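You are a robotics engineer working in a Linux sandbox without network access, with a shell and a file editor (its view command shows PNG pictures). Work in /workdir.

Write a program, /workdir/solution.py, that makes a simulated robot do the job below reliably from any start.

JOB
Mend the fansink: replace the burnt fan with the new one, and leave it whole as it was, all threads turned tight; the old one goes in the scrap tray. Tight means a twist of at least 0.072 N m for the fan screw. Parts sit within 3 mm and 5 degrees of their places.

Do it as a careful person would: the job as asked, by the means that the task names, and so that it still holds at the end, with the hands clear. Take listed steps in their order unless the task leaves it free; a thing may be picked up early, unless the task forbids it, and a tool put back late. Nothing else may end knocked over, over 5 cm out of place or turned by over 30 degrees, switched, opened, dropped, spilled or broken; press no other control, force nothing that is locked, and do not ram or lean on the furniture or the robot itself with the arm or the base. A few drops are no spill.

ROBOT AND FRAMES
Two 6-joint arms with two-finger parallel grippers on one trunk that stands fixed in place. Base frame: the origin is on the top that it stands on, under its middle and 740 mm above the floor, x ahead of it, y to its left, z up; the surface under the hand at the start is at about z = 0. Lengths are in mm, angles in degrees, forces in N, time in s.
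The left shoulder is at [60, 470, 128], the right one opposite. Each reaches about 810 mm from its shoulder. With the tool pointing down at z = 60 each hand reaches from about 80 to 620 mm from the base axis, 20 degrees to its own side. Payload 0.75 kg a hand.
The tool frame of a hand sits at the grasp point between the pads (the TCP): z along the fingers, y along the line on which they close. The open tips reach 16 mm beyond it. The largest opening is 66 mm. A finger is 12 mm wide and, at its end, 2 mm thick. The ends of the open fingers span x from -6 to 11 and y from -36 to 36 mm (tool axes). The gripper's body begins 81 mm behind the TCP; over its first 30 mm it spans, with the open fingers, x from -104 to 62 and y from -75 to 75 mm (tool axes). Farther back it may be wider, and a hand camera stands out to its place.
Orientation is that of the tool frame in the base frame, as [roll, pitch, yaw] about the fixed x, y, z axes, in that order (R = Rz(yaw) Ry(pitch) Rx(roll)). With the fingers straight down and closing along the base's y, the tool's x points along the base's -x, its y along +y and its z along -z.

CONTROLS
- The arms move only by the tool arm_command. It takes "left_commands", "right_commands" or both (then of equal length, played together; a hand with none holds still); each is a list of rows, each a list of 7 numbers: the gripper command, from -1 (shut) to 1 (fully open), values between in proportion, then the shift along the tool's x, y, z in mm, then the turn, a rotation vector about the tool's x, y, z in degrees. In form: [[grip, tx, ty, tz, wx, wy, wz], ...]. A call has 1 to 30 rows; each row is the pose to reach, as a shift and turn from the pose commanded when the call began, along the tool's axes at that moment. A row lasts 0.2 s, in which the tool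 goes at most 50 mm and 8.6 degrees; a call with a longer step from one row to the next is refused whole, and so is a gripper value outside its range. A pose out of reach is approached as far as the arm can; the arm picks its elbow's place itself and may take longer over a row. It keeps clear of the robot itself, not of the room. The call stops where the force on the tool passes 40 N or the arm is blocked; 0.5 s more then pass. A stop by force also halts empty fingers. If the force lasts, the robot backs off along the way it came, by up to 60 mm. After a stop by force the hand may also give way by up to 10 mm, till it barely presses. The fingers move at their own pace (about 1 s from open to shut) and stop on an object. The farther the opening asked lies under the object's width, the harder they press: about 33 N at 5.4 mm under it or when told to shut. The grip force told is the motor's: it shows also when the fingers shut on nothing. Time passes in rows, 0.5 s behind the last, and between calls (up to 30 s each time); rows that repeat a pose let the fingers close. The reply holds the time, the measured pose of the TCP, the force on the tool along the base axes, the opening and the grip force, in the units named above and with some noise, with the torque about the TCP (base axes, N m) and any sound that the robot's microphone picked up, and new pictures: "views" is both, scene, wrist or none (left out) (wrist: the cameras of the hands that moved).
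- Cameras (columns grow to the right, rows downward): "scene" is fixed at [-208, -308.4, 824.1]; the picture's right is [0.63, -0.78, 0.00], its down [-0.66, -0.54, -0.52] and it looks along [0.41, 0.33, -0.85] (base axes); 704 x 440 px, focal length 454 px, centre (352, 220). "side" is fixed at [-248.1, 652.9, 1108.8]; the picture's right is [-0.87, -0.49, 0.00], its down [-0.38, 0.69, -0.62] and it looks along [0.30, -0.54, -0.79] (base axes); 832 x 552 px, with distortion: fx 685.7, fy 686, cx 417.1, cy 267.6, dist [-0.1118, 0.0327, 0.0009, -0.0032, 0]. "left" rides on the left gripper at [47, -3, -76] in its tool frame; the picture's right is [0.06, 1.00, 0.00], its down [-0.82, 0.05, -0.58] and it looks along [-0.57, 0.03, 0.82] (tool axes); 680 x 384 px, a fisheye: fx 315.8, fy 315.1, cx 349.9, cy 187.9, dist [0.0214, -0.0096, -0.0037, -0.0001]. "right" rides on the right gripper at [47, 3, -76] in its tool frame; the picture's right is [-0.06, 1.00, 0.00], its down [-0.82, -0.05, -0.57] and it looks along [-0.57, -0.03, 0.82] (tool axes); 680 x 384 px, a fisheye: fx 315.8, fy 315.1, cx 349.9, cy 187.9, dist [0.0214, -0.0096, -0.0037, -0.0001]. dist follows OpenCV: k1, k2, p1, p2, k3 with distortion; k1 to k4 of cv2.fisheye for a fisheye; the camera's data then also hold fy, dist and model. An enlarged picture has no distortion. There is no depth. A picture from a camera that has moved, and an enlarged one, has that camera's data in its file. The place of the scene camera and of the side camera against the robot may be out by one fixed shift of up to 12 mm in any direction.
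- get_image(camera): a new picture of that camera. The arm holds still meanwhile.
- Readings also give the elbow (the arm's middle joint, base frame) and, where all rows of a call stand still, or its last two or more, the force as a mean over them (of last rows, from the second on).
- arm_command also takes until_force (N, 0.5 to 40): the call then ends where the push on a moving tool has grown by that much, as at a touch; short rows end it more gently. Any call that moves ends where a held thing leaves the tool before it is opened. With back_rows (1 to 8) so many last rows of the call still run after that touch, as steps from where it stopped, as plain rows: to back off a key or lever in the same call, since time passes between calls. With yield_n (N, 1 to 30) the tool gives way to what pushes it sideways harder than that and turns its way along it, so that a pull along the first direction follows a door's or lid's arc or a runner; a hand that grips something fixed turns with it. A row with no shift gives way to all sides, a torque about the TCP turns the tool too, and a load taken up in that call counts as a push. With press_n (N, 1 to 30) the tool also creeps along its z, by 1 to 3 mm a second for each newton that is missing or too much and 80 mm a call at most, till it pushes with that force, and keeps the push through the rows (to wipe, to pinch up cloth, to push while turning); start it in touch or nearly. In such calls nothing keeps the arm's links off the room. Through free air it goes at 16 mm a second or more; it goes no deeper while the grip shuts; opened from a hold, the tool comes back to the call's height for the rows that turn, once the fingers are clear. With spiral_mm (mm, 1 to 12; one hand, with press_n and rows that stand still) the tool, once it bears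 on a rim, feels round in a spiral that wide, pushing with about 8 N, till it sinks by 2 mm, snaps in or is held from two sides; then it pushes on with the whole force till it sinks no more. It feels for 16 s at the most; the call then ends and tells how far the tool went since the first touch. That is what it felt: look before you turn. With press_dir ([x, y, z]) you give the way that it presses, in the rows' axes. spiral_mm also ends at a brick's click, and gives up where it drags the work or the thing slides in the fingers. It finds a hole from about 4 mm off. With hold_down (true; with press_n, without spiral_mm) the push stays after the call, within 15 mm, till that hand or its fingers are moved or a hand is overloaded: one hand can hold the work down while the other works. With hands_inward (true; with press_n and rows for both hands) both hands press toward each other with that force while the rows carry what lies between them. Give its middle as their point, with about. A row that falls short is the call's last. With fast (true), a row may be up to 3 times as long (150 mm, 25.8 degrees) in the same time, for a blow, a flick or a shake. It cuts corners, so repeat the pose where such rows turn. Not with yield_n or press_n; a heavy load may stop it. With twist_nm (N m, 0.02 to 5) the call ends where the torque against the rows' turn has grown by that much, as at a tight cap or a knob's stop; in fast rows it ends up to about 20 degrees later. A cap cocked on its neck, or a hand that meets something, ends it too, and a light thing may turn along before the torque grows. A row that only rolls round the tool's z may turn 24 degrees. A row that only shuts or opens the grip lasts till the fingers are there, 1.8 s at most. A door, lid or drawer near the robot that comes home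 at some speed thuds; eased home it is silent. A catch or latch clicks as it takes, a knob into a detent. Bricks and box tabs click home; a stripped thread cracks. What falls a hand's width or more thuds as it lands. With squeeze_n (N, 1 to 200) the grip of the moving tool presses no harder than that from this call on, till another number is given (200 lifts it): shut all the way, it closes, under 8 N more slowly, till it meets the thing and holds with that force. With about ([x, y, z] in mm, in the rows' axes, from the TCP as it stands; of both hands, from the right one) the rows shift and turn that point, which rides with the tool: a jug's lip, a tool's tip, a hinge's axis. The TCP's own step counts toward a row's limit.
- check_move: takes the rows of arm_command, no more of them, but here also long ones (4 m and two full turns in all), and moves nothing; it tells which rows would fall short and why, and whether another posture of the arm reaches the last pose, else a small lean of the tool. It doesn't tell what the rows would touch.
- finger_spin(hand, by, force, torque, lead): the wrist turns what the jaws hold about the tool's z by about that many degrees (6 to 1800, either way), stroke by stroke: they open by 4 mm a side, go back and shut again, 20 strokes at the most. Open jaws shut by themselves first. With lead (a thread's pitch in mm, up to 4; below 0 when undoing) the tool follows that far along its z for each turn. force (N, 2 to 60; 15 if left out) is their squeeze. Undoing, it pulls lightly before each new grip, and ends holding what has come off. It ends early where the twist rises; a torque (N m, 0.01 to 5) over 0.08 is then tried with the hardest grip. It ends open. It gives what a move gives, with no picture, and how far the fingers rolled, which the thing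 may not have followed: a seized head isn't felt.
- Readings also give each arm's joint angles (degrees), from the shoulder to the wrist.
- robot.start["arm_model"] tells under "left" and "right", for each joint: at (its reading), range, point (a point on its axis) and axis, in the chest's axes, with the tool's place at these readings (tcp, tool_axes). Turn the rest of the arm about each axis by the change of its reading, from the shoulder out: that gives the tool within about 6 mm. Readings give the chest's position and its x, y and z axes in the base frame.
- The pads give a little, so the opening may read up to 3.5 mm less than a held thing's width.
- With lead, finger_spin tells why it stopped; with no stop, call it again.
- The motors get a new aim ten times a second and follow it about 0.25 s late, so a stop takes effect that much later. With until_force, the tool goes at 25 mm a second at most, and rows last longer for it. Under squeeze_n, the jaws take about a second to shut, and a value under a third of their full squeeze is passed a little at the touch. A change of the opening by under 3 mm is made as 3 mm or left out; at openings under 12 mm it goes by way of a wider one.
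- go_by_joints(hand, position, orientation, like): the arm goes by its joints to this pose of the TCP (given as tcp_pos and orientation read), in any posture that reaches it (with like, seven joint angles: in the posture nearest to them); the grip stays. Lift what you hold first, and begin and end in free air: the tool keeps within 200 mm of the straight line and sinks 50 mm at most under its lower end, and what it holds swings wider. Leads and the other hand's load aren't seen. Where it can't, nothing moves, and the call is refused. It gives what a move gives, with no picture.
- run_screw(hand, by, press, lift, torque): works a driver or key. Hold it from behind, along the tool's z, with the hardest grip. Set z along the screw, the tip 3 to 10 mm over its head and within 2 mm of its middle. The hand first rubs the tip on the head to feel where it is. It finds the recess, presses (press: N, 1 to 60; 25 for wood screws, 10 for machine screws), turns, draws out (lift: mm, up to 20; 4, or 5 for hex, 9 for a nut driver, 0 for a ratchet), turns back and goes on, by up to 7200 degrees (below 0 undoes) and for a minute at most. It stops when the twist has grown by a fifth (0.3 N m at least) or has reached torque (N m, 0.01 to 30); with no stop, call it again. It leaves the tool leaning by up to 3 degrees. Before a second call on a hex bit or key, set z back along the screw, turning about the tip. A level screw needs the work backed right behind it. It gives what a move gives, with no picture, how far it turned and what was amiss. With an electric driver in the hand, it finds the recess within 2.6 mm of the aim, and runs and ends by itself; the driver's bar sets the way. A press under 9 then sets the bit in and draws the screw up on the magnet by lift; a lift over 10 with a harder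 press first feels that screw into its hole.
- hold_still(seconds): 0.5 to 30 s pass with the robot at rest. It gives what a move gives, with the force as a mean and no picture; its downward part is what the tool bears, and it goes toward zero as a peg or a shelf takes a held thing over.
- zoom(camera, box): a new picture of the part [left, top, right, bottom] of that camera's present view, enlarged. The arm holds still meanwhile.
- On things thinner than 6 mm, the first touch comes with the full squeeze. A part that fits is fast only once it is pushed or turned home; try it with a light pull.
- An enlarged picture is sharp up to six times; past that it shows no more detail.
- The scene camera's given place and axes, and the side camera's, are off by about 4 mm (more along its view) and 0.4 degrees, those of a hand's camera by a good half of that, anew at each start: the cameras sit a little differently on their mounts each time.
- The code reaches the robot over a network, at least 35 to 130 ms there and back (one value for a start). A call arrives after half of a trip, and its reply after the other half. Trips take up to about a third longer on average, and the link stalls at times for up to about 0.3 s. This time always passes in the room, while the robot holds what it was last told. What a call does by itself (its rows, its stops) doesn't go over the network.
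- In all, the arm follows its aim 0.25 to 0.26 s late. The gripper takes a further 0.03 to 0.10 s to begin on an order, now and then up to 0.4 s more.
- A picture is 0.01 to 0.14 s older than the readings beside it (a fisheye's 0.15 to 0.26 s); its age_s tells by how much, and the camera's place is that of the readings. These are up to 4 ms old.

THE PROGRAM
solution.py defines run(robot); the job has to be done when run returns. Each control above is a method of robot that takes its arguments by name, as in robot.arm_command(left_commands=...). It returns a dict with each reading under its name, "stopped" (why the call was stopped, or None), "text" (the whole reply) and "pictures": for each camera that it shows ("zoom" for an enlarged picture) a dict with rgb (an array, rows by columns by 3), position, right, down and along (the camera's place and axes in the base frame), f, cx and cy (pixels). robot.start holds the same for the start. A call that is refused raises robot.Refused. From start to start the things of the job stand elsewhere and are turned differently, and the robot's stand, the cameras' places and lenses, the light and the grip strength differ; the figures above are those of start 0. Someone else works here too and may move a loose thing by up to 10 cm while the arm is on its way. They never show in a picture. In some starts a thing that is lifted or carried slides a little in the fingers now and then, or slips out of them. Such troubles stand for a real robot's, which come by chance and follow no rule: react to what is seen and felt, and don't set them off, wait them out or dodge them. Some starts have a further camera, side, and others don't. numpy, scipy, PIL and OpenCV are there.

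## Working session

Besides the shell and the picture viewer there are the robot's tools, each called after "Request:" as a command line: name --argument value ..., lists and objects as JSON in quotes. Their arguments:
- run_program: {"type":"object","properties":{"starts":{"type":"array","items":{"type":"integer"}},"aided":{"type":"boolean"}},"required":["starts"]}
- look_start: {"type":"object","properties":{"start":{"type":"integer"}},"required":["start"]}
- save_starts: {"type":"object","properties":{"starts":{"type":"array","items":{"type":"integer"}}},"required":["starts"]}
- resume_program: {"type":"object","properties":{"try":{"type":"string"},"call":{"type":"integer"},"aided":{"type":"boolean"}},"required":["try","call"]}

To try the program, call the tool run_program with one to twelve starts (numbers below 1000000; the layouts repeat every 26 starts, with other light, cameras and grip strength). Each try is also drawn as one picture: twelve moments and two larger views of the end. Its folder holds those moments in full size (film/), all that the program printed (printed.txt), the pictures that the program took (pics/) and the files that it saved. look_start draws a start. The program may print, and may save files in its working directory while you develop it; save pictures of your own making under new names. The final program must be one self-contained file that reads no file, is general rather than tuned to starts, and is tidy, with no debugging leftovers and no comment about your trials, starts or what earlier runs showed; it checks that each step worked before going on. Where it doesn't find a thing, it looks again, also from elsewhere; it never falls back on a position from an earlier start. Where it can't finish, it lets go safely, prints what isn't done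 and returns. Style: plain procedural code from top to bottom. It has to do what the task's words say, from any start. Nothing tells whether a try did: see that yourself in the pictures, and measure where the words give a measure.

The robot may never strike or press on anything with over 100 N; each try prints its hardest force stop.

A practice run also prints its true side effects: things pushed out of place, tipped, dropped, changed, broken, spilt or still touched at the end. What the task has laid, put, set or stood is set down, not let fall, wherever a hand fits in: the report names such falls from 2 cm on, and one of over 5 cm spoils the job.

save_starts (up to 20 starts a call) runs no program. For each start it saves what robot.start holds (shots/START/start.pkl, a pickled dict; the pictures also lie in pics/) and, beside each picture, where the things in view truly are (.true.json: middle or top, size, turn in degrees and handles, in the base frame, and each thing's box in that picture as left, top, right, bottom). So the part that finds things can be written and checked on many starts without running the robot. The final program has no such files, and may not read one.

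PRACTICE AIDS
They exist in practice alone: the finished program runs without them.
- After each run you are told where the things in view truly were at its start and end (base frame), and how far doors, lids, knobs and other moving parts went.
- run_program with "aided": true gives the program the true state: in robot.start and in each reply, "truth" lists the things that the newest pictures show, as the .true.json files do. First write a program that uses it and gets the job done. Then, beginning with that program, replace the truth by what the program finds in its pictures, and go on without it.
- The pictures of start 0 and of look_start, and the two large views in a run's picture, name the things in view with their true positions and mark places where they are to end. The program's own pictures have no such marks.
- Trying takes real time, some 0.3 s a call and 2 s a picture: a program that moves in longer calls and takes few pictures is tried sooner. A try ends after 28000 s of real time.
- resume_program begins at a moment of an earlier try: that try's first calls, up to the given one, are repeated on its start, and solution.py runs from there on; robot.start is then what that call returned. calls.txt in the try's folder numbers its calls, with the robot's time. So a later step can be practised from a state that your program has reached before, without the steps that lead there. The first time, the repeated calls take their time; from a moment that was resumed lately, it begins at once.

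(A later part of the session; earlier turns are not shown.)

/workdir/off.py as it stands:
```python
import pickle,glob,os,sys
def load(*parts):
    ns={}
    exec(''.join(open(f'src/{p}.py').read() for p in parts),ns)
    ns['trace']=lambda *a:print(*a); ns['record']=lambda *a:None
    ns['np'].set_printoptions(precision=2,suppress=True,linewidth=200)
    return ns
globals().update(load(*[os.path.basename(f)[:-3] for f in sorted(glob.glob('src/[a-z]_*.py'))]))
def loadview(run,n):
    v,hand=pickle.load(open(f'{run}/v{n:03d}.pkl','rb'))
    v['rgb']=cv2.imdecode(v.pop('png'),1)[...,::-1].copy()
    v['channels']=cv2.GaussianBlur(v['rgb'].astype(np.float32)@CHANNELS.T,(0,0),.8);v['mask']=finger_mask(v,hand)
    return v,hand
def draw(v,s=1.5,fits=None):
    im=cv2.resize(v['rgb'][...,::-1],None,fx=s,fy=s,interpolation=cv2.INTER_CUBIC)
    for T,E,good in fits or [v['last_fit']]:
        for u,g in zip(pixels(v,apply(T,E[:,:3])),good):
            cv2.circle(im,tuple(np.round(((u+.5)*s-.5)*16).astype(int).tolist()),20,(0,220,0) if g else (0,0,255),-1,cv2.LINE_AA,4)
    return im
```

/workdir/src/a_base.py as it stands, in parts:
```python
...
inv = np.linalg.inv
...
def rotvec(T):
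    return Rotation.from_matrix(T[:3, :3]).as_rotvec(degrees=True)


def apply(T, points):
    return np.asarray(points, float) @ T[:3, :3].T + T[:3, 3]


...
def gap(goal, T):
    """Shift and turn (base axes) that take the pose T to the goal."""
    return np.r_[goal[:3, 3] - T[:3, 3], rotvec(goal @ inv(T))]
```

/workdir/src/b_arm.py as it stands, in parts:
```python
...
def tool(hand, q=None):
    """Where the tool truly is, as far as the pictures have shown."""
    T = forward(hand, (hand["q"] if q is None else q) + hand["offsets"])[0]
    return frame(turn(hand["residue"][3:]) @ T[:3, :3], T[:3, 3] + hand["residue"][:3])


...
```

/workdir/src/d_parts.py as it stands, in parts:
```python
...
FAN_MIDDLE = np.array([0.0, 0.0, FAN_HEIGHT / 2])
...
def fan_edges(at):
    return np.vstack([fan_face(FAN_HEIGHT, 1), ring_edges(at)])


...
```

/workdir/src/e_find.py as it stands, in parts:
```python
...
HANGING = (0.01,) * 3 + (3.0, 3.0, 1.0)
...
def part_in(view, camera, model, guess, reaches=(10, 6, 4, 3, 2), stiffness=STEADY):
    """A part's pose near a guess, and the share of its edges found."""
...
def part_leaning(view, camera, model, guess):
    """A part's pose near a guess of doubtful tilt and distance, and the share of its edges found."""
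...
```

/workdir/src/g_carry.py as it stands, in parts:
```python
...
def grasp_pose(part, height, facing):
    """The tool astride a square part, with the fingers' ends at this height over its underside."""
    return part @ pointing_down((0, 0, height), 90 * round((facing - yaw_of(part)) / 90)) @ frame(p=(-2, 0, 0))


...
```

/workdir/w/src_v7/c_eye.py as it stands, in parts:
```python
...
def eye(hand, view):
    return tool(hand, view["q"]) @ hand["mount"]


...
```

Request:
run_program --starts '[8,9,11,1,6,3,4,7]' --aided true

```text
start 8: the program ran to its end; ended at 483 s after 407 calls; force stops 0; side effects: none; picture: runs/070_start8/film.png
truly, at the start (base frame, mm): server heat sink middle [110.0, 0.0, 39.0], turned -90.0 degrees; new fan middle [91.0, -159.0, 13.0], turned -95.0 degrees; finger guard middle [110.0, 0.0, 66.0], turned -90.0 degrees; fan screw middle [134.0, -25.0, 54.0], turned -90.0 degrees; burnt fan middle [110.0, 0.0, 51.0], turned -90.0 degrees; scrap tray top [48.0, 204.0, 4.0], turned -112.0 degrees; cold plate leaflet middle [342.0, -212.0, 133.0], turned 91.0 degrees; fansink leaflet middle [347.0, 253.0, 133.0], turned -75.0 degrees; copper base plate middle [580.0, -160.0, 9.0], turned 90.0 degrees; manifold block middle [580.0, -305.0, 8.0], turned 90.0 degrees; scrap tray middle [48.0, 204.0, 18.0], turned -112.0 degrees; short cross screwdriver middle [-10.0, -233.0, 69.0], turned -90.0 degrees; hex driver middle [602.0, 340.0, 69.0], turned 90.0 degrees; fibre gasket middle [685.0, -160.0, 18.0], turned 90.0 degrees; hose fitting middle [615.0, 176.0, 23.0], turned 90.0 degrees; hose fitting middle [615.0, 224.0, 23.0], turned 90.0 degrees
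truly, at the end (base frame, mm): server heat sink middle [110.0, 0.0, 39.0], turned -90.0 degrees; new fan middle [110.0, 0.0, 51.0], turned -90.0 degrees; finger guard middle [110.0, 0.0, 67.0], turned -90.0 degrees; fan screw middle [85.0, 24.0, 57.0], turned 145.0 degrees; fan screw middle [134.0, -25.0, 57.0], turned 117.0 degrees; burnt fan middle [47.0, 205.0, 17.0], turned -90.0 degrees; scrap tray top [48.0, 204.0, 4.0], turned -112.0 degrees; short cross screwdriver middle [-10.0, -233.0, 69.0], turned -90.0 degrees; scrap tray middle [48.0, 204.0, 18.0], turned -112.0 degrees; cold plate leaflet middle [342.0, -212.0, 133.0], turned 91.0 degrees; fansink leaflet middle [347.0, 253.0, 133.0], turned -75.0 degrees
DROP 171 [115.  90. 103.] [('guard', 93, 136, 38, -87, 10), ('screw', 67, 160, 32, 147, 10), ('screw', 117, 114, 20, 121, 10)]
stage done [('guard', 110, 0, 67, -90, 0), ('screw', 85, 24, 57, 145, 0), ('screw', 134, -25, 57, 117, 0)]

start 9: the program ran to its end; ended at 461 s after 358 calls; force stops 0; side effects: none; picture: runs/070_start9/film.png
truly, at the start (base frame, mm): server heat sink middle [110.0, 0.0, 39.0], turned -90.0 degrees; new fan middle [127.0, -178.0, 13.0], turned -139.0 degrees; finger guard middle [110.0, 0.0, 66.0], turned -90.0 degrees; burnt fan middle [110.0, 0.0, 51.0], turned -90.0 degrees; scrap tray top [8.0, 173.0, 4.0], turned -80.0 degrees; fansink leaflet middle [306.0, 337.0, 133.0], turned -80.0 degrees; dust cap middle [535.0, 171.0, 10.0], turned 90.0 degrees; cold plate leaflet middle [336.0, -210.0, 133.0], turned 90.0 degrees; manifold block middle [580.0, -305.0, 8.0], turned 90.0 degrees; hose fitting middle [615.0, 224.0, 23.0], turned 90.0 degrees; hex driver middle [601.0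, 341.0, 69.0], turned 90.0 degrees; scrap tray middle [8.0, 173.0, 18.0], turned -80.0 degrees; copper base plate middle [580.0, -160.0, 9.0], turned 90.0 degrees; skived fin insert middle [695.0, 50.0, 7.0], turned 90.0 degrees
truly, at the end (base frame, mm): server heat sink middle [110.0, 0.0, 39.0], turned -90.0 degrees; new fan middle [110.0, 1.0, 51.0], turned -90.0 degrees; finger guard middle [102.0, 68.0, 24.0], turned -82.0 degrees; fan screw middle [82.0, 90.0, 22.0], turned 165.0 degrees; fan screw middle [129.0, 63.0, 47.0], turned 164.0 degrees; burnt fan middle [15.0, 173.0, 17.0], turned -90.0 degrees; scrap tray top [8.0, 173.0, 4.0], turned -80.0 degrees; short cross screwdriver middle [-10.0, -233.0, 69.0], turned -90.0 degrees; fansink leaflet middle [306.0, 337.0, 133.0], turned -80.0 degrees; scrap tray middle [8.0, 173.0, 18.0], turned -80.0 degrees; cold plate leaflet middle [336.0, -210.0, 133.0], turned 90.0 degrees
DROP 247 [117.  -2. 103.] [('guard', 102, 68, 24, -82, 46), ('screw', 82, 90, 22, 165, 32), ('screw', 129, 63, 47, 164, 59)]
Stopped: the wrist cannot turn that far. Not done: put the guard back, run the screws in, tighten the screws and put the screwdriver back.

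start 11: the program ran to its end; ended at 557 s after 433 calls; force stops 0; side effects: none; picture: runs/070_start11/film.png
truly, at the start (base frame, mm): server heat sink middle [110.0, 0.0, 39.0], turned -90.0 degrees; new fan middle [114.0, -269.0, 13.0], turned 38.0 degrees; finger guard middle [110.0, 0.0, 66.0], turned -90.0 degrees; fan screw middle [86.0, 24.0, 54.0], turned -90.0 degrees; fan screw middle [134.0, -25.0, 54.0], turned -90.0 degrees; burnt fan middle [110.0, 0.0, 51.0], turned -90.0 degrees; scrap tray top [60.0, 229.0, 4.0], turned -112.0 degrees; cold plate leaflet middle [336.0, -210.0, 133.0], turned 90.0 degrees; fansink leaflet middle [298.0, 258.0, 133.0], turned -93.0 degrees; copper base plate middle [580.0, -160.0, 9.0], turned 90.0 degrees; short cross screwdriver middle [-10.0, -233.0, 69.0], turned -90.0 degrees; scrap tray middle [60.0, 229.0, 18.0], turned -112.0 degrees; manifold block middle [580.0, -305.0, 8.0], turned 90.0 degrees; dust cap middle [535.0, 229.0, 10.0], turned 90.0 degrees; fibre gasket middle [685.0, -160.0, 18.0], turned 90.0 degrees; hose fitting middle [615.0, 176.0, 23.0], turned 90.0 degrees
truly, at the end (base frame, mm): server heat sink middle [110.0, 0.0, 39.0], turned -90.0 degrees; new fan middle [111.0, 1.0, 51.0], turned -90.0 degrees; finger guard middle [110.0, 1.0, 67.0], turned -90.0 degrees; fan screw middle [86.0, 25.0, 57.0], turned -106.0 degrees; fan screw middle [135.0, -24.0, 57.0], turned 144.0 degrees; burnt fan middle [67.0, 229.0, 17.0], turned -90.0 degrees; scrap tray top [60.0, 229.0, 4.0], turned -112.0 degrees; short cross screwdriver middle [-10.0, -233.0, 69.0], turned -90.0 degrees; fansink leaflet middle [298.0, 258.0, 133.0], turned -93.0 degrees;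 scrap tray middle [60.0, 229.0, 18.0], turned -112.0 degrees; cold plate leaflet middle [336.0, -210.0, 133.0], turned 90.0 degrees
DROP 300 [114.  -2. 104.] [('guard', 119, 62, 27, -77, 45), ('screw', 91, 88, 20, -47, 59), ('screw', 147, 39, 32, 158, 45)]
stage done [('guard', 110, 1, 67, -90, 0), ('screw', 86, 25, 57, -106, 0), ('screw', 135, -24, 57, 144, 0)]

start 1: the program ran to its end; ended at 479 s after 390 calls; force stops 0; side effects: none; picture: runs/070_start1/film.png
truly, at the start (base frame, mm): server heat sink middle [110.0, -50.0, 39.0], turned -90.0 degrees; new fan middle [99.0, -233.0, 13.0], turned 16.0 degrees; finger guard middle [110.0, -50.0, 66.0], turned -90.0 degrees; fan screw middle [134.0, -75.0, 54.0], turned -90.0 degrees; burnt fan middle [110.0, -50.0, 51.0], turned -90.0 degrees; scrap tray top [104.0, 216.0, 4.0], turned -53.0 degrees; fansink leaflet middle [363.0, 201.0, 133.0], turned -97.0 degrees; cold plate leaflet middle [346.0, -258.0, 133.0], turned 90.0 degrees; dust cap middle [535.0, 121.0, 10.0], turned 90.0 degrees; dust cap middle [535.0, 179.0, 10.0], turned 90.0 degrees; scrap tray middle [104.0, 216.0, 18.0], turned -53.0 degrees; short cross screwdriver middle [-10.0, -283.0, 69.0], turned -90.0 degrees; manifold block middle [580.0, -355.0, 8.0], turned 90.0 degrees; copper base plate middle [580.0, -210.0, 9.0], turned 90.0 degrees; skived fin insert middle [695.0, 0.0, 7.0], turned 90.0 degrees; skived fin insert middle [695.0, -75.0, 7.0], turned 90.0 degrees
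truly, at the end (base frame, mm): server heat sink middle [110.0, -50.0, 39.0], turned -90.0 degrees; new fan middle [110.0, -50.0, 51.0], turned -90.0 degrees; finger guard middle [109.0, -50.0, 67.0], turned -90.0 degrees; fan screw middle [85.0, -26.0, 57.0], turned 161.0 degrees; fan screw middle [133.0, -51.0, 73.0], turned 179.0 degrees; burnt fan middle [115.0, 215.0, 17.0], turned -90.0 degrees; scrap tray top [104.0, 216.0, 4.0], turned -53.0 degrees; short cross screwdriver middle [-10.0, -283.0, 69.0], turned -90.0 degrees; scrap tray middle [104.0, 216.0, 18.0], turned -53.0 degrees; fansink leaflet middle [363.0, 201.0, 133.0], turned -97.0 degrees; cold plate leaflet middle [346.0, -258.0, 133.0], turned 90.0 degrees
DROP 278 [137.  -9. 103.] [('guard', 161, 39, 9, -94, 10), ('screw', 134, 64, 20, 153, 14), ('screw', 184, 37, 16, -176, 96)]
stage done [('guard', 109, -50, 67, -90, 0), ('screw', 85, -26, 57, 161, 0), ('screw', 133, -51, 73, 179, 86)]

start 6: the program ran to its end; ended at 706 s after 585 calls; force stops 2, the hardest at 47 N; side effects: none; picture: runs/070_start6/film.png
truly, at the start (base frame, mm): server heat sink middle [110.0, 0.0, 39.0], turned -90.0 degrees; new fan middle [99.0, -296.0, 13.0], turned 6.0 degrees; finger guard middle [110.0, 0.0, 66.0], turned -90.0 degrees; burnt fan middle [110.0, 0.0, 51.0], turned -90.0 degrees; scrap tray top [54.0, 206.0, 4.0], turned -81.0 degrees; cold plate leaflet middle [336.0, -210.0, 133.0], turned 90.0 degrees; dust cap middle [535.0, 171.0, 10.0], turned 90.0 degrees; fansink leaflet middle [330.0, 289.0, 133.0], turned -101.0 degrees; dust cap middle [535.0, 229.0, 10.0], turned 90.0 degrees; hose fitting middle [615.0, 176.0, 23.0], turned 90.0 degrees; hose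 fitting middle [615.0, 224.0, 23.0], turned 90.0 degrees; copper base plate middle [580.0, -160.0, 9.0], turned 90.0 degrees; manifold block middle [580.0, -305.0, 8.0], turned 90.0 degrees; hex driver middle [602.0, 340.0, 69.0], turned 90.0 degrees; skived fin insert middle [695.0, 50.0, 7.0], turned 90.0 degrees; socket screw middle [695.0, 185.0, 18.0], turned 90.0 degrees
truly, at the end (base frame, mm): server heat sink middle [110.0, 0.0, 39.0], turned -90.0 degrees; new fan middle [110.0, 1.0, 51.0], turned -90.0 degrees; finger guard middle [110.0, 0.0, 67.0], turned -90.0 degrees; fan screw middle [86.0, 25.0, 57.0], turned -178.0 degrees; fan screw middle [133.0, 101.0, 3.0], turned 65.0 degrees; burnt fan middle [55.0, 205.0, 17.0], turned -90.0 degrees; scrap tray top [54.0, 206.0, 4.0], turned -81.0 degrees; short cross screwdriver middle [-10.0, -233.0, 69.0], turned -90.0 degrees; scrap tray middle [54.0, 206.0, 18.0], turned -81.0 degrees; fansink leaflet middle [330.0, 289.0, 133.0], turned -101.0 degrees; cold plate leaflet middle [336.0, -210.0, 133.0], turned 90.0 degrees
DROP 269 [120.  -9. 101.] [('guard', 115, 68, 23, -92, 43), ('screw', 92, 96, 12, 174, 56), ('screw', 133, 101, 3, 65, 86)]
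stage done [('guard', 110, 0, 67, -90, 0), ('screw', 86, 25, 57, -178, 0), ('screw', 133, 101, 3, 65, 86)]

start 3: the program ran to its end; ended at 473 s after 398 calls; force stops 0; side effects: none; picture: runs/070_start3/film.png
truly, at the start (base frame, mm): server heat sink middle [110.0, 0.0, 39.0], turned -90.0 degrees; new fan middle [150.0, -161.0, 13.0], turned 67.0 degrees; finger guard middle [110.0, 0.0, 66.0], turned -90.0 degrees; fan screw middle [86.0, 24.0, 54.0], turned -90.0 degrees; fan screw middle [134.0, -25.0, 54.0], turned -90.0 degrees; burnt fan middle [110.0, 0.0, 51.0], turned -90.0 degrees; scrap tray top [25.0, 174.0, 4.0], turned -74.0 degrees; cold plate leaflet middle [336.0, -210.0, 133.0], turned 90.0 degrees; fansink leaflet middle [290.0, 296.0, 133.0], turned -93.0 degrees; dust cap middle [535.0, 171.0, 10.0], turned 90.0 degrees; dust cap middle [535.0, 229.0, 10.0], turned 90.0 degrees; hose fitting middle [615.0, 176.0, 23.0], turned 90.0 degrees; hex driver middle [602.0, 340.0, 69.0], turned 90.0 degrees; hose fitting middle [615.0, 224.0, 23.0], turned 90.0 degrees; copper base plate middle [580.0, -160.0, 9.0], turned 90.0 degrees; socket screw middle [695.0, 155.0, 18.0], turned 90.0 degrees
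truly, at the end (base frame, mm): server heat sink middle [110.0, 0.0, 39.0], turned -90.0 degrees; new fan middle [110.0, 0.0, 51.0], turned -90.0 degrees; finger guard middle [110.0, -1.0, 67.0], turned -90.0 degrees; fan screw middle [85.0, 24.0, 57.0], turned 158.0 degrees; fan screw middle [134.0, -25.0, 57.0], turned 165.0 degrees; burnt fan middle [32.0, 174.0, 17.0], turned -91.0 degrees; scrap tray top [25.0, 174.0, 4.0], turned -74.0 degrees; short cross screwdriver middle [-10.0, -233.0, 69.0], turned -90.0 degrees; fansink leaflet middle [290.0, 296.0, 133.0], turned -93.0 degrees; scrap tray middle [25.0, 174.0, 18.0], turned -74.0 degrees; cold plate leaflet middle [336.0, -210.0, 133.0], turned 90.0 degrees
DROP 70 [ 44. 160. 106.] [('guard', 32, 173, 33, -90, 0), ('screw', 8, 197, 24, 144, 0), ('screw', 56, 148, 24, 146, 0)]
stage done [('guard', 110, -1, 67, -90, 0), ('screw', 85, 24, 57, 158, 0), ('screw', 134, -25, 57, 165, 0)]

start 4: the program ran to its end; ended at 432 s after 339 calls; force stops 0; side effects: none; picture: runs/070_start4/film.png
truly, at the start (base frame, mm): server heat sink middle [110.0, 0.0, 39.0], turned -90.0 degrees; new fan middle [127.0, -157.0, 13.0], turned 129.0 degrees; finger guard middle [110.0, 0.0, 66.0], turned -90.0 degrees; burnt fan middle [110.0, 0.0, 51.0], turned -90.0 degrees; scrap tray top [81.0, 203.0, 4.0], turned -89.0 degrees; fansink leaflet middle [340.0, 294.0, 133.0], turned -74.0 degrees; cold plate leaflet middle [336.0, -210.0, 133.0], turned 90.0 degrees; dust cap middle [535.0, 171.0, 10.0], turned 90.0 degrees; dust cap middle [535.0, 229.0, 10.0], turned 90.0 degrees; manifold block middle [580.0, -305.0, 8.0], turned 90.0 degrees; scrap tray middle [81.0, 203.0, 18.0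], turned -89.0 degrees; hex driver middle [601.0, 341.0, 69.0], turned 90.0 degrees; copper base plate middle [580.0, -160.0, 9.0], turned 90.0 degrees
truly, at the end (base frame, mm): server heat sink middle [110.0, 0.0, 39.0], turned -90.0 degrees; new fan middle [110.0, 0.0, 51.0], turned -90.0 degrees; finger guard middle [110.0, 0.0, 67.0], turned -90.0 degrees; fan screw middle [85.0, 24.0, 57.0], turned 149.0 degrees; fan screw middle [134.0, -25.0, 57.0], turned 140.0 degrees; burnt fan middle [79.0, 201.0, 17.0], turned -90.0 degrees; scrap tray top [81.0, 203.0, 4.0], turned -89.0 degrees; short cross screwdriver middle [-10.0, -233.0, 69.0], turned -90.0 degrees; scrap tray middle [81.0, 203.0, 18.0], turned -89.0 degrees; fansink leaflet middle [340.0, 294.0, 133.0], turned -74.0 degrees; cold plate leaflet middle [336.0, -210.0, 133.0], turned 90.0 degrees
DROP 306 [109.   7. 100.] [('guard', 110, 0, 67, -90, 0), ('screw', 85, 24, 57, 149, 0), ('screw', 134, -25, 57, 140, 0)]
stage done [('guard', 110, 0, 67, -90, 0), ('screw', 85, 24, 57, 149, 0), ('screw', 134, -25, 57, 140, 0)]

start 7: the program ran to its end; ended at 462 s after 396 calls; force stops 0; side effects: none; picture: runs/070_start7/film.png
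truly, at the start (base frame, mm): server heat sink middle [110.0, 0.0, 39.0], turned -90.0 degrees; new fan middle [162.0, -193.0, 13.0], turned -78.0 degrees; finger guard middle [110.0, 0.0, 66.0], turned -90.0 degrees; fan screw middle [86.0, 24.0, 54.0], turned -90.0 degrees; fan screw middle [134.0, -25.0, 54.0], turned -90.0 degrees; burnt fan middle [110.0, 0.0, 51.0], turned -90.0 degrees; scrap tray top [22.0, 255.0, 4.0], turned -102.0 degrees; cold plate leaflet middle [336.0, -210.0, 133.0], turned 90.0 degrees; fansink leaflet middle [276.0, 320.0, 133.0], turned -96.0 degrees; dust cap middle [535.0, 229.0, 10.0], turned 90.0 degrees; dust cap middle [535.0, 171.0, 10.0], turned 90.0 degrees; copper base plate middle [580.0, -160.0, 9.0], turned 90.0 degrees; hex driver middle [602.0, 340.0, 69.0], turned 90.0 degrees; hose fitting middle [615.0, 224.0, 23.0], turned 90.0 degrees; hose fitting middle [615.0, 176.0, 23.0], turned 90.0 degrees; manifold block middle [580.0, -305.0, 8.0], turned 90.0 degrees
truly, at the end (base frame, mm): server heat sink middle [110.0, 0.0, 39.0], turned -90.0 degrees; new fan middle [110.0, 0.0, 51.0], turned -90.0 degrees; finger guard middle [110.0, 0.0, 67.0], turned -90.0 degrees; fan screw middle [86.0, 25.0, 57.0], turned 145.0 degrees; fan screw middle [135.0, -24.0, 57.0], turned 146.0 degrees; burnt fan middle [25.0, 250.0, 17.0], turned -90.0 degrees; scrap tray top [22.0, 255.0, 4.0], turned -102.0 degrees; short cross screwdriver middle [-10.0, -233.0, 69.0], turned -90.0 degrees; fansink leaflet middle [276.0, 320.0, 133.0], turned -96.0 degrees; scrap tray middle [22.0, 255.0, 18.0], turned -102.0 degrees; cold plate leaflet middle [336.0, -210.0, 133.0], turned 90.0 degrees
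DROP 89 [ 45. 215. 103.] [('guard', 25, 251, 33, -90, 0), ('screw', 1, 275, 24, 145, 0), ('screw', 50, 226, 24, 146, 0)]
stage done [('guard', 110, 0, 67, -90, 0), ('screw', 86, 25, 57, 145, 0), ('screw', 135, -24, 57, 146, 0)]
```

```bash
cd /workdir; for r in 070_start9 070_start6; do echo == $r; awk '/^DROP/{f=1} f' runs/$r/log.txt | grep -v "^mount\|^locate\|^load\|^on jig" | cut -c1-150 | grep -v "^NOTE.*None" | head -48; done
```

```text
== 070_start9
DROP 247.2 [117.08  -1.88 102.74]
LOST a part slipped out of the fingers
look 36 t 417.0 left tip [115.46  -5.65 103.08] facing 179.89 w 66.0
look 37 t 419.6 left tip [116.75  -2.72 120.63] facing -179.82 w 66.0
look 38 t 423.2 left tip [ 12.99 163.86  96.  ] facing 179.85 w 66.0
closely guard_edges 0.25 [ 12.52 161.61  24.29] 1.32
look 39 t 427.2 left tip [120.04 220.68 301.  ] facing 179.85 w 66.0
seek guard 0.68 [108.14  62.44  15.38] 7.49
look 40 t 434.0 left tip [105.53  61.47  89.38] facing 179.63 w 66.0
closely guard_edges 0.29 [108.03  52.5   25.73] 16.12
look 41 t 437.3 left tip [143.84  97.06 230.12] facing -179.89 w 66.0
tumbled? 0.73 [106.98  64.02  23.99] 45.66 [('w fan', 110, 1, 51, -90, 0), ('guard', 102, 68, 24, -82, 46)]
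look 42 t 445.5 left tip [125.37  62.29 122.41] facing -179.9 w 66.0
tumbled 0.79 [105.7   63.82  23.92] 45.63
plan 189.25 0 9.25
TROUBLE the wrist cannot turn that far
== 070_start6
DROP 269.19 [119.54  -8.83 101.06]
LOST a part slipped out of the fingers
look 57 t 596.8 left tip [118.54  -9.12 105.76] facing -179.92 w 66.0
look 58 t 599.3 left tip [117.76  -7.79 119.25] facing 179.9 w 66.0
look 59 t 603.0 left tip [ 60.18 194.29  97.06] facing 179.84 w 66.0
closely guard_edges 0.23 [ 54.28 195.76  30.32] 0.24
look 60 t 606.7 left tip [121.6  217.52 296.1 ] facing 179.71 w 66.0
seek guard 0.67 [122.26  60.73  24.02] 90.16
look 61 t 614.3 left tip [122.59  59.61  90.33] facing -179.98 w 66.0
closely guard_edges 0.35 [121.26  48.78  25.51] -1.46
look 62 t 617.6 left tip [147.91  93.48 230.06] facing 179.96 w 66.0
tumbled? 0.79 [122.63  59.77  23.29] 42.59 [('w fan', 110, 1, 51, -90, 0), ('guard', 115, 68, 23, -92, 43)]
look 63 t 626.7 left tip [143.49  58.23 122.24] facing -179.96 w 66.0
tumbled 0.78 [122.69  59.82  23.18] 42.61
plan 88.11 0 -1.89
look 64 t 636.8 left tip [124.29  69.3   33.4 ] facing 88.33 w 66.0
take 0.6 [-0.34 -0.31  0.12 -0.19 -0.19 -0.08]
  settle left 0 [-1.8  -4.8  -1.77] [-0.25 -0.1  -0.35] [-0.14  0.84  0.07 -0.2   0.03  0.24]
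  settle left 1 [ 1.07 -2.27  0.47] [-0.58 -0.52  0.26] [ 0.16  0.73 -0.31  0.28  0.18 -0.24]
  settle left 2 [ 0.58 -0.41 -0.5 ] [-0.25 -0.24  0.49] [-0.05  0.8  -0.36 -0.28 -0.25  0.24]
  settle left -2 [ 0.34 -7.75 -8.43] [-0.25 -0.24  0.49] [-0.05  0.8  -0.36 -0.28 -0.25  0.24]
  settle left -1 [ 1.19 -3.55 -6.8 ] [-0.26 -0.24  0.38] [-0.02  0.81 -0.4  -0.28 -0.05  0.24]
  settle left 0 [ 0.43 -1.11 -4.16] [-0.5  -0.67 -0.01] [ 0.1   0.74 -0.34  0.05 -0.38 -0.14]
  settle left 1 [ 0.04  0.51 -2.89] [-0.79 -0.58  0.13] [ 0.17  0.79 -0.16  0.28 -0.28 -0.24]
  settle left 2 [-0.48  0.25 -1.44] [-0.98 -0.34  0.22] [ 0.13  0.8  -0.18  0.05 -0.23  0.02]
  settle left 3 [-0.19  1.19 -1.27] [-0.77 -0.2   0.18] [ 0.09  0.74  0.   -0.28 -0.02  0.24]
  settle left 4 [ 0.66  0.13 -0.19] [-1.19 -0.47  0.26] [-0.03  0.56  0.3   0.28 -0.05 -0.24]
look 65 t 647.4 left tip [122.1   56.91  24.34] facing 87.39 w 58.8
  settle left -7 [ 0. -0. 30.] [-0.  0.  0.] [ 0.11  0.03  0.03 -0.05 -0.13  0.  ]
  settle left -6 [-0.98  0.21 26.59] [ 0.37 -0.49 -0.2 ] [-0.04 -0.58 -0.04  0.28  0.2  -0.24]
  settle left -5 [-0.44  1.39 20.88] [1.03 0.11 0.41] [ 0.14 -0.57  0.28  0.28 -0.03 -0.24]
  settle left -4 [-0.41  1.63 15.62] [ 1.94  0.26 -0.01] [ 0.1  -0.62  0.25 -0.28 -0.19  0.24]
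  settle left -3 [ 0.11  0.75 12.52] [2.06 0.52 0.03] [ 0.11 -0.75  0.4   0.28 -0.15 -0.24]
  settle left -2 [-0.13  0.39  9.49] [ 2.34  0.42 -0.5 ] [-0.01 -0.74  0.33 -0.13 -0.13 -0.11]
  settle left -1 [-0.18  0.19  7.01] [ 2.45  0.69 -0.66] [-0.02 -0.77  0.29  0.26  0.04 -0.24]
  settle left 0 [ 0.71 -0.75  3.89] [ 2.88  0.78 -0.1 ] [-0.02 -0.66  0.19 -0.03  0.01  0.03]
  settle left 1 [-0.28  0.65  0.92] [ 3.69  0.8  -0.5 ] [-0.08 -0.81 -0.18 -0.28 -0.26  0.24]
  settle left 2 [-0.2  -0.25  0.7 ] [ 3.39  0.88 -0.45] [ 0.16 -0.72  0.34  0.28 -0.21 -0.24]
  settle left 3 [ 0.33 -1.1   1.46] [ 3.17  0.83 -0.57] [ 0.08 -0.52 -0.19 -0.06 -0.1  -0.01]
  settle left 4 [ 0.41 -1.11  1.37] [ 3.17  0.84 -0.67] [-0.09 -0.36 -0.29 -0.28  0.07  0.05]
  settle left 5 [0.26 0.04 0.03] [ 3.33  0.39 -0.96] [-0.04 -0.08 -0.25  0.1   0.07 -0.24]
look 66 t 666.5 left tip [118.74 -10.98 105.01] facing 89.75 w 58.8
corners [ 76.66 237.7   85.79  77.64]
look 67 t 668.6 left tip [119.41 -12.26 105.5 ] facing 89.98 w 58.8
  settle left -1 [-0.38  1.16 -4.55] [0.01 0.09 0.03] [-0.05 -0.84  0.37  0.17 -0.11  0.15]
  settle left 0 [ 0.57  1.47 -1.36] [ 0.31 -0.11 -0.1 ] [-0.04  0.13  0.14  0.05  0.1  -0.05]
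  settle left 1 [-0.39  0.26 -0.88] [ 0.01 -0.11 -0.09] [-0.06  0.29  0.26 -0.17  0.16 -0.1 ]
look 68 t 671.6 left tip [119.33 -10.99 101.69] facing 90.11 w 58.8
```

```bash
cd /workdir; r=070_start6; grep -n "^SAVE\|^LOST\|^DROP\|^NOTE.*force\|^NOTE.*thud\|^tumbled\|^plan\|^flat\|^seek\|^closely\|^take\|^on jig" runs/$r/log.txt | cut -c1-210 | head -70
```

```text
12:on jig guard_edges 0.79 [ 0.02 -0.07 -0.2  -0.   -0.   -0.02]
133:SAVE s1.pkl t 229.0
138:seek scrap tray 0.99 [ 61.16 196.59   4.17] 99.72
142:on jig guard_edges 0.81 [ 0.11 -0.44 -0.46 -0.   -0.   -0.11]
143:plan 180.28 0 0.28
145:take 0.8 [ 0.05 -0.09 -0.26  0.    0.01  0.3 ]
196:closely guard_edges 0.94 [ 60.73 195.09  29.46] 90.54
197:SAVE s2.pkl t 296.3
201:seek new fan 0.91 [ 109.89 -302.79    3.54] 7.2
203:closely fan_edges 1.0 [ 112.3  -304.69    0.97] 6.68
204:flat True
207:plan 276.68 0 96.68
209:take 0.91 [ 0.51 -0.29 -0.36  0.   -0.   -0.07]
298:NOTE t 389.8 right tip [124.84 -12.62  65.17] w 59.1 stopped in row 1 (right hand): the force on the tool passed its limit at 47 N (the readings are from after the stop); the commanded pose is now the measu
304:NOTE t 394.4 right tip [127.   -13.96  62.26] w 59.1 stopped in row 1 (right hand): the force on the tool passed its limit at 42 N (the readings are from after the stop); the commanded pose is now the measu
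318:LOST a part slipped out of the fingers
322:on jig fan_edges 0.26 [-3.46  0.37  2.26 -0.    0.    0.02]
326:on jig fan_edges 0.28 [-0.37  1.69 -1.47 -0.    0.    0.13]
328:seek new fan 0.33 [ 94.63 -62.66  16.36] 0.22
330:seek new fan 0.27 [ -50.16 -386.48    0.99] 0.47
332:seek new fan 0.4 [94.83 19.85 18.63] 0.74
334:seek new fan 0.23 [ -10.7  -228.17   11.07] 90.38
336:tumbled? 0.91 [140.55 -15.86  51.97] 1.39 [('w fan', 132, -8, 51, -92, 0), ('guard', 55, 205, 33, -90, 0)]
338:tumbled 0.94 [140.29 -15.57  51.95] 1.21
340:take tumbled 0.9 [ 0.79 -0.4  -0.81 -0.15 -0.68 -0.07]
370:NOTE t 483.7 right tip [ 136.78 -219.36   13.69] w 59.1 stopped in row 8 (right hand): the force on the tool changed by as much as was asked; the commanded pose now lies on the row's line, as far along as t
373:seek new fan 0.93 [ 133.26 -217.92    4.37] 9.47
375:closely fan_edges 0.98 [ 136.07 -219.02    1.06] 9.65
376:flat True
379:plan 99.65 0 -170.35
381:take 0.91 [ 0.52 -0.03 -0.13  0.01  0.   -0.04]
444:on jig fan_edges 0.95 [-0.07  0.75  0.33 -0.   -0.    0.02]
446:SAVE s3.pkl t 565.7
448:closely guard_edges 0.95 [ 60.58 194.89  29.52] 90.41
449:plan 180.41 0 0.41
451:take 0.77 [-0.    0.19 -0.06 -0.   -0.   -0.02]
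470:DROP 269.19 [119.54  -8.83 101.06]
471:LOST a part slipped out of the fingers
475:on jig guard_edges 0.36 [-1.08  0.37 -2.83 -0.   -0.    0.03]
479:on jig guard_edges 0.35 [-2.71  0.55 -0.85 -0.    0.    0.03]
481:closely guard_edges 0.23 [ 54.28 195.76  30.32] 0.24
483:seek guard 0.67 [122.26  60.73  24.02] 90.16
485:closely guard_edges 0.35 [121.26  48.78  25.51] -1.46
487:tumbled? 0.79 [122.63  59.77  23.29] 42.59 [('w fan', 110, 1, 51, -90, 0), ('guard', 115, 68, 23, -92, 43)]
489:tumbled 0.78 [122.69  59.82  23.18] 42.61
490:plan 88.11 0 -1.89
492:take 0.6 [-0.34 -0.31  0.12 -0.19 -0.19 -0.08]
564:on jig guard_edges 0.79 [-0.1   0.69 -0.16 -0.   -0.   -0.35]
565:SAVE s4.pkl t 705.8
```

```bash
cd /workdir; r=070_start6; sed -n 207,320p runs/$r/log.txt | cut -c1-200 | grep -v "^  settle right -" | sed 's/(.guard.*//' | head -100
```

```text
plan 276.68 0 96.68
look 27 t 316.8 right tip [ 112.14 -303.53   36.15] facing -83.51 w 66.0
take 0.91 [ 0.51 -0.29 -0.36  0.   -0.   -0.07]
  settle right 0 [ 0.21 -0.57 -2.44] [ 0.34 -0.1   0.13] [-0.1   0.61  0.22 -0.16 -0.34 -0.21]
  settle right 0 [ 0.12  0.11 -5.  ] [ 0.46 -0.01 -0.07] [-0.19  0.68  0.33 -0.03 -0.33  0.06]
  settle right 1 [-0.12 -0.6  -2.9 ] [ 0.46  0.   -0.06] [-0.14  0.61  0.19  0.06 -0.35  0.03]
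  settle right 2 [0.4  1.17 0.41] [0.36 0.   0.06] [-0.15  0.79  0.07  0.12 -0.1  -0.09]
  settle right 3 [ 0.17 -0.83 -1.07] [-0.36  0.12 -0.04] [-0.13 -0.07 -0.17 -0.07 -0.18 -0.05]
look 28 t 328.4 right tip [ 111.9  -302.04   14.81] facing -83.15 w 59.1
load 0.87 [ 0.32  0.35  0.06  0.25  0.03 -0.05] [('w fan', 99, -296, 13, 6, 0), 
look 29 t 336.1 right tip [129.11 -13.43  89.12] facing 179.84 w 59.1
load 0.26 [ 1.26 -1.28 -3.49 -0.06 -0.19 -0.1 ] [('w fan', 117, -6, 80, -90, 2), 
locate 1.0 [ 0.14 -0.05  0.28  0.    0.    0.03] tip in jig [10.32 -4.97 89.4 ]
  settle right 0 [-7.51 -2.08 -5.15] [-0.42  0.43  0.81] [-0.   -0.07  0.36  0.09 -0.   -0.15]
  settle right 1 [-6.97 -1.32 -4.35] [-0.33  0.34  0.51] [ 0.2   0.16  0.34  0.28  0.13 -0.02]
  settle right 2 [-6.58 -0.95 -3.24] [-0.24  0.35  0.32] [ 0.3   0.67  0.39  0.1  -0.04  0.12]
  settle right 3 [-6.07 -0.89 -2.42] [-0.14  0.35  0.22] [ 0.3   0.68  0.2   0.24 -0.28  0.16]
  settle right 4 [-5.88 -0.24 -1.91] [-0.04  0.35  0.22] [ 0.3   0.55  0.4   0.28 -0.27  0.14]
  settle right 5 [-5.34  0.78  1.9 ] [0.47 0.05 0.44] [ 0.3   0.42  0.4   0.22 -0.29  0.17]
  settle right 6 [-1.25  1.52  2.26] [ 0.69 -0.46  0.73] [ 0.3  -0.46 -0.4  -0.04  0.26 -0.11]
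  settle right 7 [-1.    1.43  2.25] [ 0.49 -0.36  0.54] [ 0.3  -0.79  0.04 -0.28 -0.24 -0.24]
  settle right 8 [-0.9   1.36  2.18] [ 0.48 -0.15  0.34] [ 0.27 -0.69 -0.11 -0.17 -0.25 -0.12]
  settle right 9 [-0.7   0.96  2.06] [ 0.28 -0.15  0.24] [ 0.3  -0.8  -0.34 -0.19 -0.19 -0.15]
  settle right 10 [-0.64  0.87  1.77] [ 0.28 -0.06  0.24] [ 0.24 -0.74 -0.35 -0.14 -0.06 -0.24]
  settle right 11 [-0.44  0.73  1.56] [ 0.18 -0.05  0.14] [ 0.23 -0.78 -0.4  -0.08 -0.07 -0.14]
look 30 t 348.2 right tip [122.37  -8.91  84.69] facing -179.46 w 59.1
load 0.44 [ 0.64 -0.17  2.46  0.16 -0.36  0.01] [('w fan', 112, 0, 77, -90, 6), 
look 31 t 348.2 right tip [122.17  -8.58  85.1 ] facing -179.36 w 59.1
load 0.36 [-0.21  1.8   0.04 -0.11 -0.38  0.05] [('w fan', 112, 0, 77, -90, 6), 
locate 0.99 [ 0.3   0.12  0.13 -0.    0.   -0.04] tip in jig [ 3.56  0.09 85.23]
  settle right 0 [ 0.56 -1.2   2.6 ] [ 0.    0.6  -0.27] [-0.11 -0.84  0.22 -0.05  0.38 -0.14]
  settle right 1 [ 1.01 -0.91  2.52] [ 0.    0.12 -0.37] [-0.23 -0.64  0.17  0.11  0.19  0.05]
  settle right 2 [ 1.52 -1.05  1.18] [-0.1  -0.07 -0.68] [-0.19 -0.84  0.11  0.08  0.37  0.24]
  settle right 3 [ 2.01 -0.06 -0.47] [-0.3  -0.28 -0.58] [-0.26 -0.56  0.07 -0.14  0.38 -0.04]
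  settle right 4 [ 2.11  0.07 -0.38] [-0.39 -0.29 -0.38] [-0.21  0.3   0.03 -0.14 -0.06  0.2 ]
  settle right 5 [ 2.05  0.05 -0.47] [-0.38 -0.2   0.02] [-0.3   0.75 -0.22 -0.28  0.12  0.  ]
  settle right 6 [ 2.05 -0.06 -0.47] [-0.38 -0.2   0.12] [-0.26  0.7  -0.24 -0.13  0.23 -0.18]
  settle right 7 [ 2.18 -0.29 -0.59] [ 0.02  0.   -0.09] [-0.28  0.63 -0.06 -0.14  0.02 -0.14]
  settle right 8 [ 2.18 -0.39 -0.69] [ 0.02  0.   -0.09] [-0.3   0.63  0.11 -0.13 -0.1  -0.15]
  settle right 9 [ 1.98 -0.6  -0.69] [ 0.02 -0.    0.01] [-0.3   0.29  0.4  -0.14 -0.35 -0.24]
  settle right 10 [ 1.98 -0.6  -0.69] [ 0.02 -0.    0.01] [-0.3  -0.01  0.31 -0.14 -0.26 -0.12]
  settle right 11 [ 1.98 -0.6  -0.69] [ 0.02 -0.    0.01] [-0.3  -0.14  0.31 -0.14 -0.27 -0.12]
  settle right 12 [ 1.98 -0.6  -0.69] [ 0.01  0.   -0.09] [-0.3  -0.14  0.31 -0.14 -0.27 -0.19]
look 32 t 361.6 right tip [121.    -9.51  88.9 ] facing -179.27 w 59.1
load 0.36 [-1.71 -1.61  1.22 -0.16 -0.52 -0.21] [('w fan', 110, -1, 81, -90, 7), 
look 33 t 361.6 right tip [121.    -9.51  89.  ] facing -179.27 w 59.1
load 0.39 [-0.17  0.02  0.18 -0.11 -0.57 -0.09] [('w fan', 110, -1, 81, -90, 7), 
locate 1.0 [-0.46 -0.02 -0.13 -0.    0.   -0.01] tip in jig [ 1.64 -0.96 88.87]
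  settle right 0 [0.55 0.92 0.75] [-0.37  1.09 -0.38] [-0.3  -0.14  0.31 -0.14 -0.27 -0.19]
  settle right 1 [0.61 0.98 0.81] [-0.07  0.61 -0.49] [-0.29  0.69 -0.32  0.28  0.2   0.01]
  settle right 2 [0.57 1.03 0.91] [ 0.04  0.51 -0.4 ] [-0.12  0.74 -0.4  -0.02  0.28  0.14]
  settle right 3 [0.63 0.99 0.74] [ 0.04  0.01 -0.11] [-0.15  0.71 -0.4   0.02  0.25  0.24]
  settle right 4 [0.69 0.94 0.64] [ 0.14 -0.09 -0.11] [-0.18  0.61 -0.31 -0.07  0.15  0.17]
  settle right 5 [0.7  0.6  0.55] [ 0.25 -0.1  -0.02] [-0.16  0.41 -0.22 -0.15 -0.06  0.08]
  settle right 6 [0.8  0.43 0.51] [ 0.15 -0.29 -0.02] [-0.08 -0.08 -0.38 -0.19 -0.19  0.06]
  settle right 7 [ 0.82 -0.07 -0.19] [ 0.15 -0.3   0.08] [ 0.04 -0.67 -0.07 -0.14 -0.2   0.08]
  settle right 8 [ 0.77 -0.52 -0.59] [ 0.05 -0.2   0.18] [ 0.06 -0.33  0.24 -0.28 -0.28 -0.08]
  settle right 9 [ 0.72 -0.68 -0.59] [-0.05 -0.11  0.19] [-0.05 -0.52  0.34 -0.24 -0.23 -0.24]
  settle right 10 [ 0.45 -0.9  -0.3 ] [-0.25 -0.01  0.2 ] [-0.13 -0.24  0.21 -0.19 -0.02 -0.13]
  settle right 11 [ 0.35 -0.8  -0.2 ] [-0.25 -0.01  0.2 ] [-0.15 -0.16  0.3  -0.14  0.29 -0.12]
look 34 t 373.3 right tip [121.09  -7.99  89.57] facing -179.76 w 59.1
load 0.34 [-0.26 -0.06  0.18  0.08 -0.29  0.13] [('w fan', 111, 1, 82, -90, 6), 
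  settle right 0 [ 0.13  0.41 -4.25] [0.15 0.   0.1 ] [-0.07  0.79 -0.14 -0.04 -0.24 -0.14]
  settle right 1 [-0.07  0.31 -3.95] [0.15 0.   0.1 ] [-0.02  0.72  0.08  0.   -0.27 -0.12]
  settle right 2 [-0.48  0.13 -3.26] [0.05 0.   0.21] [ 0.07  0.74  0.23  0.03 -0.24 -0.23]
  settle right 3 [-0.54  0.23 -2.45] [0.05 0.1  0.21] [ 0.16  0.73  0.22  0.1  -0.25 -0.24]
  settle right 4 [-0.64  0.33 -2.15] [0.05 0.1  0.21] [ 0.14  0.76  0.24  0.17 -0.34 -0.14]
entered True [ -0.64   0.33 -28.65   0.05   0.1    0.21] [ 5.  -3.6  8.9]
  settle right 0 [-3.59  2.92 -7.67] [0.85 0.01 0.75] [ 0.3   0.79  0.27  0.18 -0.38 -0.24]
  settle right 1 [-3.59  3.28 -4.84] [1.16 0.01 0.85] [ 0.3   0.67  0.33  0.18 -0.38 -0.24]
  settle right 2 [-3.6   3.64 -3.62] [1.26 0.02 0.75] [ 0.3   0.84  0.32  0.19 -0.38  0.03]
NOTE t 389.8 right tip [124.84 -12.62  65.17] w 59.1 stopped in row 1 (right hand): the force on the tool passed its limit at 47 N (the readings are from after the stop); the commanded pose is now the
  settle right 0 [-5.48  4.64 -6.43] [1.06 0.02 0.98] [ 0.3   0.69 -0.3   0.26 -0.38 -0.24]
NOTE t 394.4 right tip [127.   -13.96  62.26] w 59.1 stopped in row 1 (right hand): the force on the tool passed its limit at 42 N (the readings are from after the stop); the commanded pose is now the
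look 35 t 394.4 right tip [127.1  -14.16  62.16] facing 179.23 w 59.1
load 0.63 [-0.33 -0.25 -0.49  0.47 -0.82  1.2 ] [('w fan', 117, -6, 55, -92, 4), 
home [-6.01  6.31 -6.58  1.96  0.86  2.25] [-1.14 -7.22 -1.03]
NOTE t 403.6 right tip [122.12  -2.56  98.08] w 6.0 stopped in row 1 (right hand): the held thing left the tool; the commanded pose is now the measured one ['stopped in row 1 (right hand): the held th
LOST a part slipped out of the fingers
look 36 t 407.6 right tip [119.86  -8.18 104.91] facing 179.8 w 65.4
mount right 1.0 [ 45.27  -0.45 -77.29] [-1.1  -3.59 -0.55 -0.13  0.02  0.31]
```

```bash
cd /workdir; grep -h "^load" runs/05[5-6]_*/log.txt runs/06[567]_*/log.txt runs/070_*/log.txt | awk '{printf "%.1f\n",$2}' | sort -n | uniq -c | tr '\n' ';'; echo; grep -H "^load 0.[0-5]" runs/05[5-6]_*/log.txt runs/06[567]_*/log.txt runs/070_*/log.txt | grep -v 070_start6 | cut -c1-150
cat > t98.py <<'EOF'
from off import *
import time
run='runs/070_start6'
v,h=loadview(run,28)
guess=inv(grasp_pose(np.eye(4),13,180))
pose,share=part_in(v,h['mount'],fan_edges,guess,stiffness=HANGING); print(share,pose[:3,3],rotvec(pose@inv(guess)))
p0=pose; ims=[]
for n in range(29,36):
    v,h=loadview(run,n); t0=time.time()
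    p,s=part_leaning(v,h['mount'],fan_edges,p0)
    print(n,round(s,2),gap(p,p0),'%.1f'%(time.time()-t0), apply(tool(h)@p,FAN_MIDDLE))
    if n in (29,30,33,35):
        T=inv(h['mount'])@p; E=fan_edges(inv(T)[:3,3]); ims.append(cv2.resize(draw(v,1.0,[(T,E,np.ones(len(E)))]),(760,410)))
cv2.imwrite('w/a.png',np.vstack([np.hstack(ims[i:i+2]) for i in (0,2)]))
EOF
python3 t98.py
```

```text
      2 0.3;      4 0.4;      8 0.5;     60 0.6;    208 0.7;    173 0.8;     90 0.9;
runs/055_start76/log.txt:load 0.58 [ 0.    0.   -0.03  0.01  0.04 -0.01] [('w fan', 85, -207, 13, -65, 0), ('guard', 80, 192, 43, -90, 0), ('screw', 5
runs/055_start79/log.txt:load 0.58 [-0.01  0.02 -0.    0.21  0.09 -0.02] [('w fan', 99, -233, 13, 16, 0), ('guard', 112, 214, 43, -90, 0), ('screw', 8
runs/055_start82/log.txt:load 0.57 [-0.01 -0.01 -0.04  0.06  0.1  -0.04] [('w fan', 127, -157, 13, 129, 0), ('guard', 79, 199, 44, -90, 1), ('screw', 
runs/055_start83/log.txt:load 0.53 [ 0.   -0.01 -0.05 -0.15  0.12  0.05] [('w fan', 117, -168, 13, 112, 0), ('guard', 55, 185, 44, -90, 0), ('screw', 
runs/055_start85/log.txt:load 0.48 [-0.03  0.01 -0.05 -0.03  0.09  0.06] [('w fan', 162, -193, 13, -78, 0), ('guard', 23, 251, 41, -90, 0), ('screw', 
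runs/055_start85/log.txt:load 0.58 [ 0.03 -0.13 -1.11  0.19  0.1  -0.05] [('w fan', 110, 0, 51, -90, 0), ('guard', 23, 253, 33, -90, 0), ('screw', -1,
runs/056_start41/log.txt:load 0.59 [0.   0.01 0.   0.07 0.02 0.01] [('w fan', 95, -197, 13, -79, 0), ('guard', 10, 255, 39, -89, 0), ('screw', -14, 27
runs/056_start52/log.txt:load 0.58 [-0.   -0.03  0.02 -0.19  0.03 -0.  ] [('w fan', 69, -186, 13, -91, 0), ('guard', 147, 218, 43, -90, 0), ('screw', 
runs/056_start87/log.txt:load 0.52 [-0.02 -0.01  0.   -0.12  0.01  0.  ] [('w fan', 127, -178, 13, -139, 0), ('guard', 17, 175, 40, -90, 0), ('screw',
runs/056_start87/log.txt:load 0.57 [-0.24  0.44 -0.14  0.01  0.12 -0.23] [('w fan', 110, 1, 51, -90, 0), ('guard', 17, 176, 33, -89, 0), ('screw', -8,
runs/056_start88/log.txt:load 0.56 [-0.02 -0.    0.01 -0.03  0.04 -0.01] [('w fan', 134, -285, 13, -27, 0), ('guard', 75, 168, 44, -90, 0), ('screw', 
runs/056_start89/log.txt:load 0.53 [ 0.    0.01 -0.02  0.1   0.05  0.02] [('w fan', 114, -269, 13, 38, 0), ('guard', 66, 229, 42, -90, 0), ('screw', 4
runs/065_start103/log.txt:load 0.56 [-0.01 -0.01 -0.03 -0.19  0.08  0.07] []
runs/065_start103/log.txt:load 0.59 [-0.24  0.5  -0.06 -0.03  0.05 -0.14] []
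runs/065_start106/log.txt:load 0.59 [-0.   -0.01 -0.03 -0.05  0.08 -0.03] []
runs/065_start110/log.txt:load 0.56 [-0.   -0.01  0.   -0.13  0.05  0.  ] []
runs/065_start110/log.txt:load 0.59 [0.35 0.14 0.12 0.05 0.09 0.04] []
runs/065_start111/log.txt:load 0.53 [-0.01  0.03 -0.01  0.16  0.    0.03] []
runs/065_start113/log.txt:load 0.57 [ 0.    0.01 -0.02 -0.04  0.04 -0.  ] []
runs/066_start8/log.txt:load 0.59 [ 0.01  0.02 -0.03  0.12  0.08  0.03] [('w fan', 91, -159, 13, -95, 0), ('guard', 49, 203, 43, -89, 0), ('screw', 24
runs/067_start11/log.txt:load 0.51 [ 0.02  0.01 -0.06  0.15  0.05  0.06] [('w fan', 114, -269, 13, 38, 0), ('guard', 67, 227, 42, -89, 0), ('screw', 4
runs/067_start11/log.txt:load 0.58 [ 0.47  0.48 -0.79 -0.    0.03 -0.05] [('w fan', 110, -1, 51, -90, 0), ('guard', 67, 229, 33, -90, 0), ('screw', 43
runs/067_start9/log.txt:load 0.57 [-0.02 -0.02 -0.01 -0.06  0.07 -0.02] [('w fan', 127, -178, 13, -139, 0), ('guard', 16, 175, 41, -90, 1), ('screw', 
runs/070_start1/log.txt:load 0.57 [ 0.01  0.01 -0.03  0.07  0.05  0.  ] [('w fan', 99, -233, 13, 16, 0), ('guard', 114, 214, 43, -90, 0), ('screw', 90
runs/070_start11/log.txt:load 0.5 [-0.01  0.01 -0.05  0.06  0.09  0.05] [('w fan', 114, -269, 13, 38, 0), ('guard', 68, 228, 43, -90, 0), ('screw', 43
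runs/070_start11/log.txt:load 0.53 [ 0.69  0.88 -0.26 -0.14  0.16  0.52] [('w fan', 111, 1, 51, -90, 0), ('guard', 120, 62, 26, -78, 45), ('screw', 93
runs/070_start4/log.txt:load 0.59 [ 0.01  0.05 -0.04  0.36  0.06  0.02] [('w fan', 127, -157, 13, 129, 0), ('guard', 80, 201, 43, -90, 0), ('screw', 5
runs/070_start9/log.txt:load 0.59 [-0.01  0.01 -0.03  0.28  0.12 -0.03] [('w fan', 127, -178, 13, -139, 0), ('guard', 16, 175, 40, -90, 0), ('screw', 
0.8711656441717791 [ 3.53 -0.09 30.24] [0.2  0.43 0.19]
29 0.85 [0.37 0.07 6.23 0.07 0.62 0.03] 0.9 [125.52 -13.59  81.12]
30 0.88 [-2.46  0.08  5.71 -0.12 -5.93  0.  ] 0.7 [120.16  -8.91  77.17]
31 0.86 [-2.59  0.05  5.83 -0.15 -6.17 -0.04] 0.7 [120.04  -8.62  77.46]
32 0.85 [-3.45  0.06  5.81 -0.13 -8.15 -0.1 ] 0.5 [119.21  -9.5   81.26]
33 0.86 [-3.45  0.05  5.79 -0.12 -8.21 -0.07] 0.5 [119.19  -9.52  81.37]
34 0.84 [-3.2   0.1   5.46  0.11 -7.67  0.08] 0.5 [119.02  -7.89  82.32]
35 0.85 [-3.12 -0.55  4.58  1.22 -5.15  1.06] 0.6 [125.52 -14.62  55.84]
```

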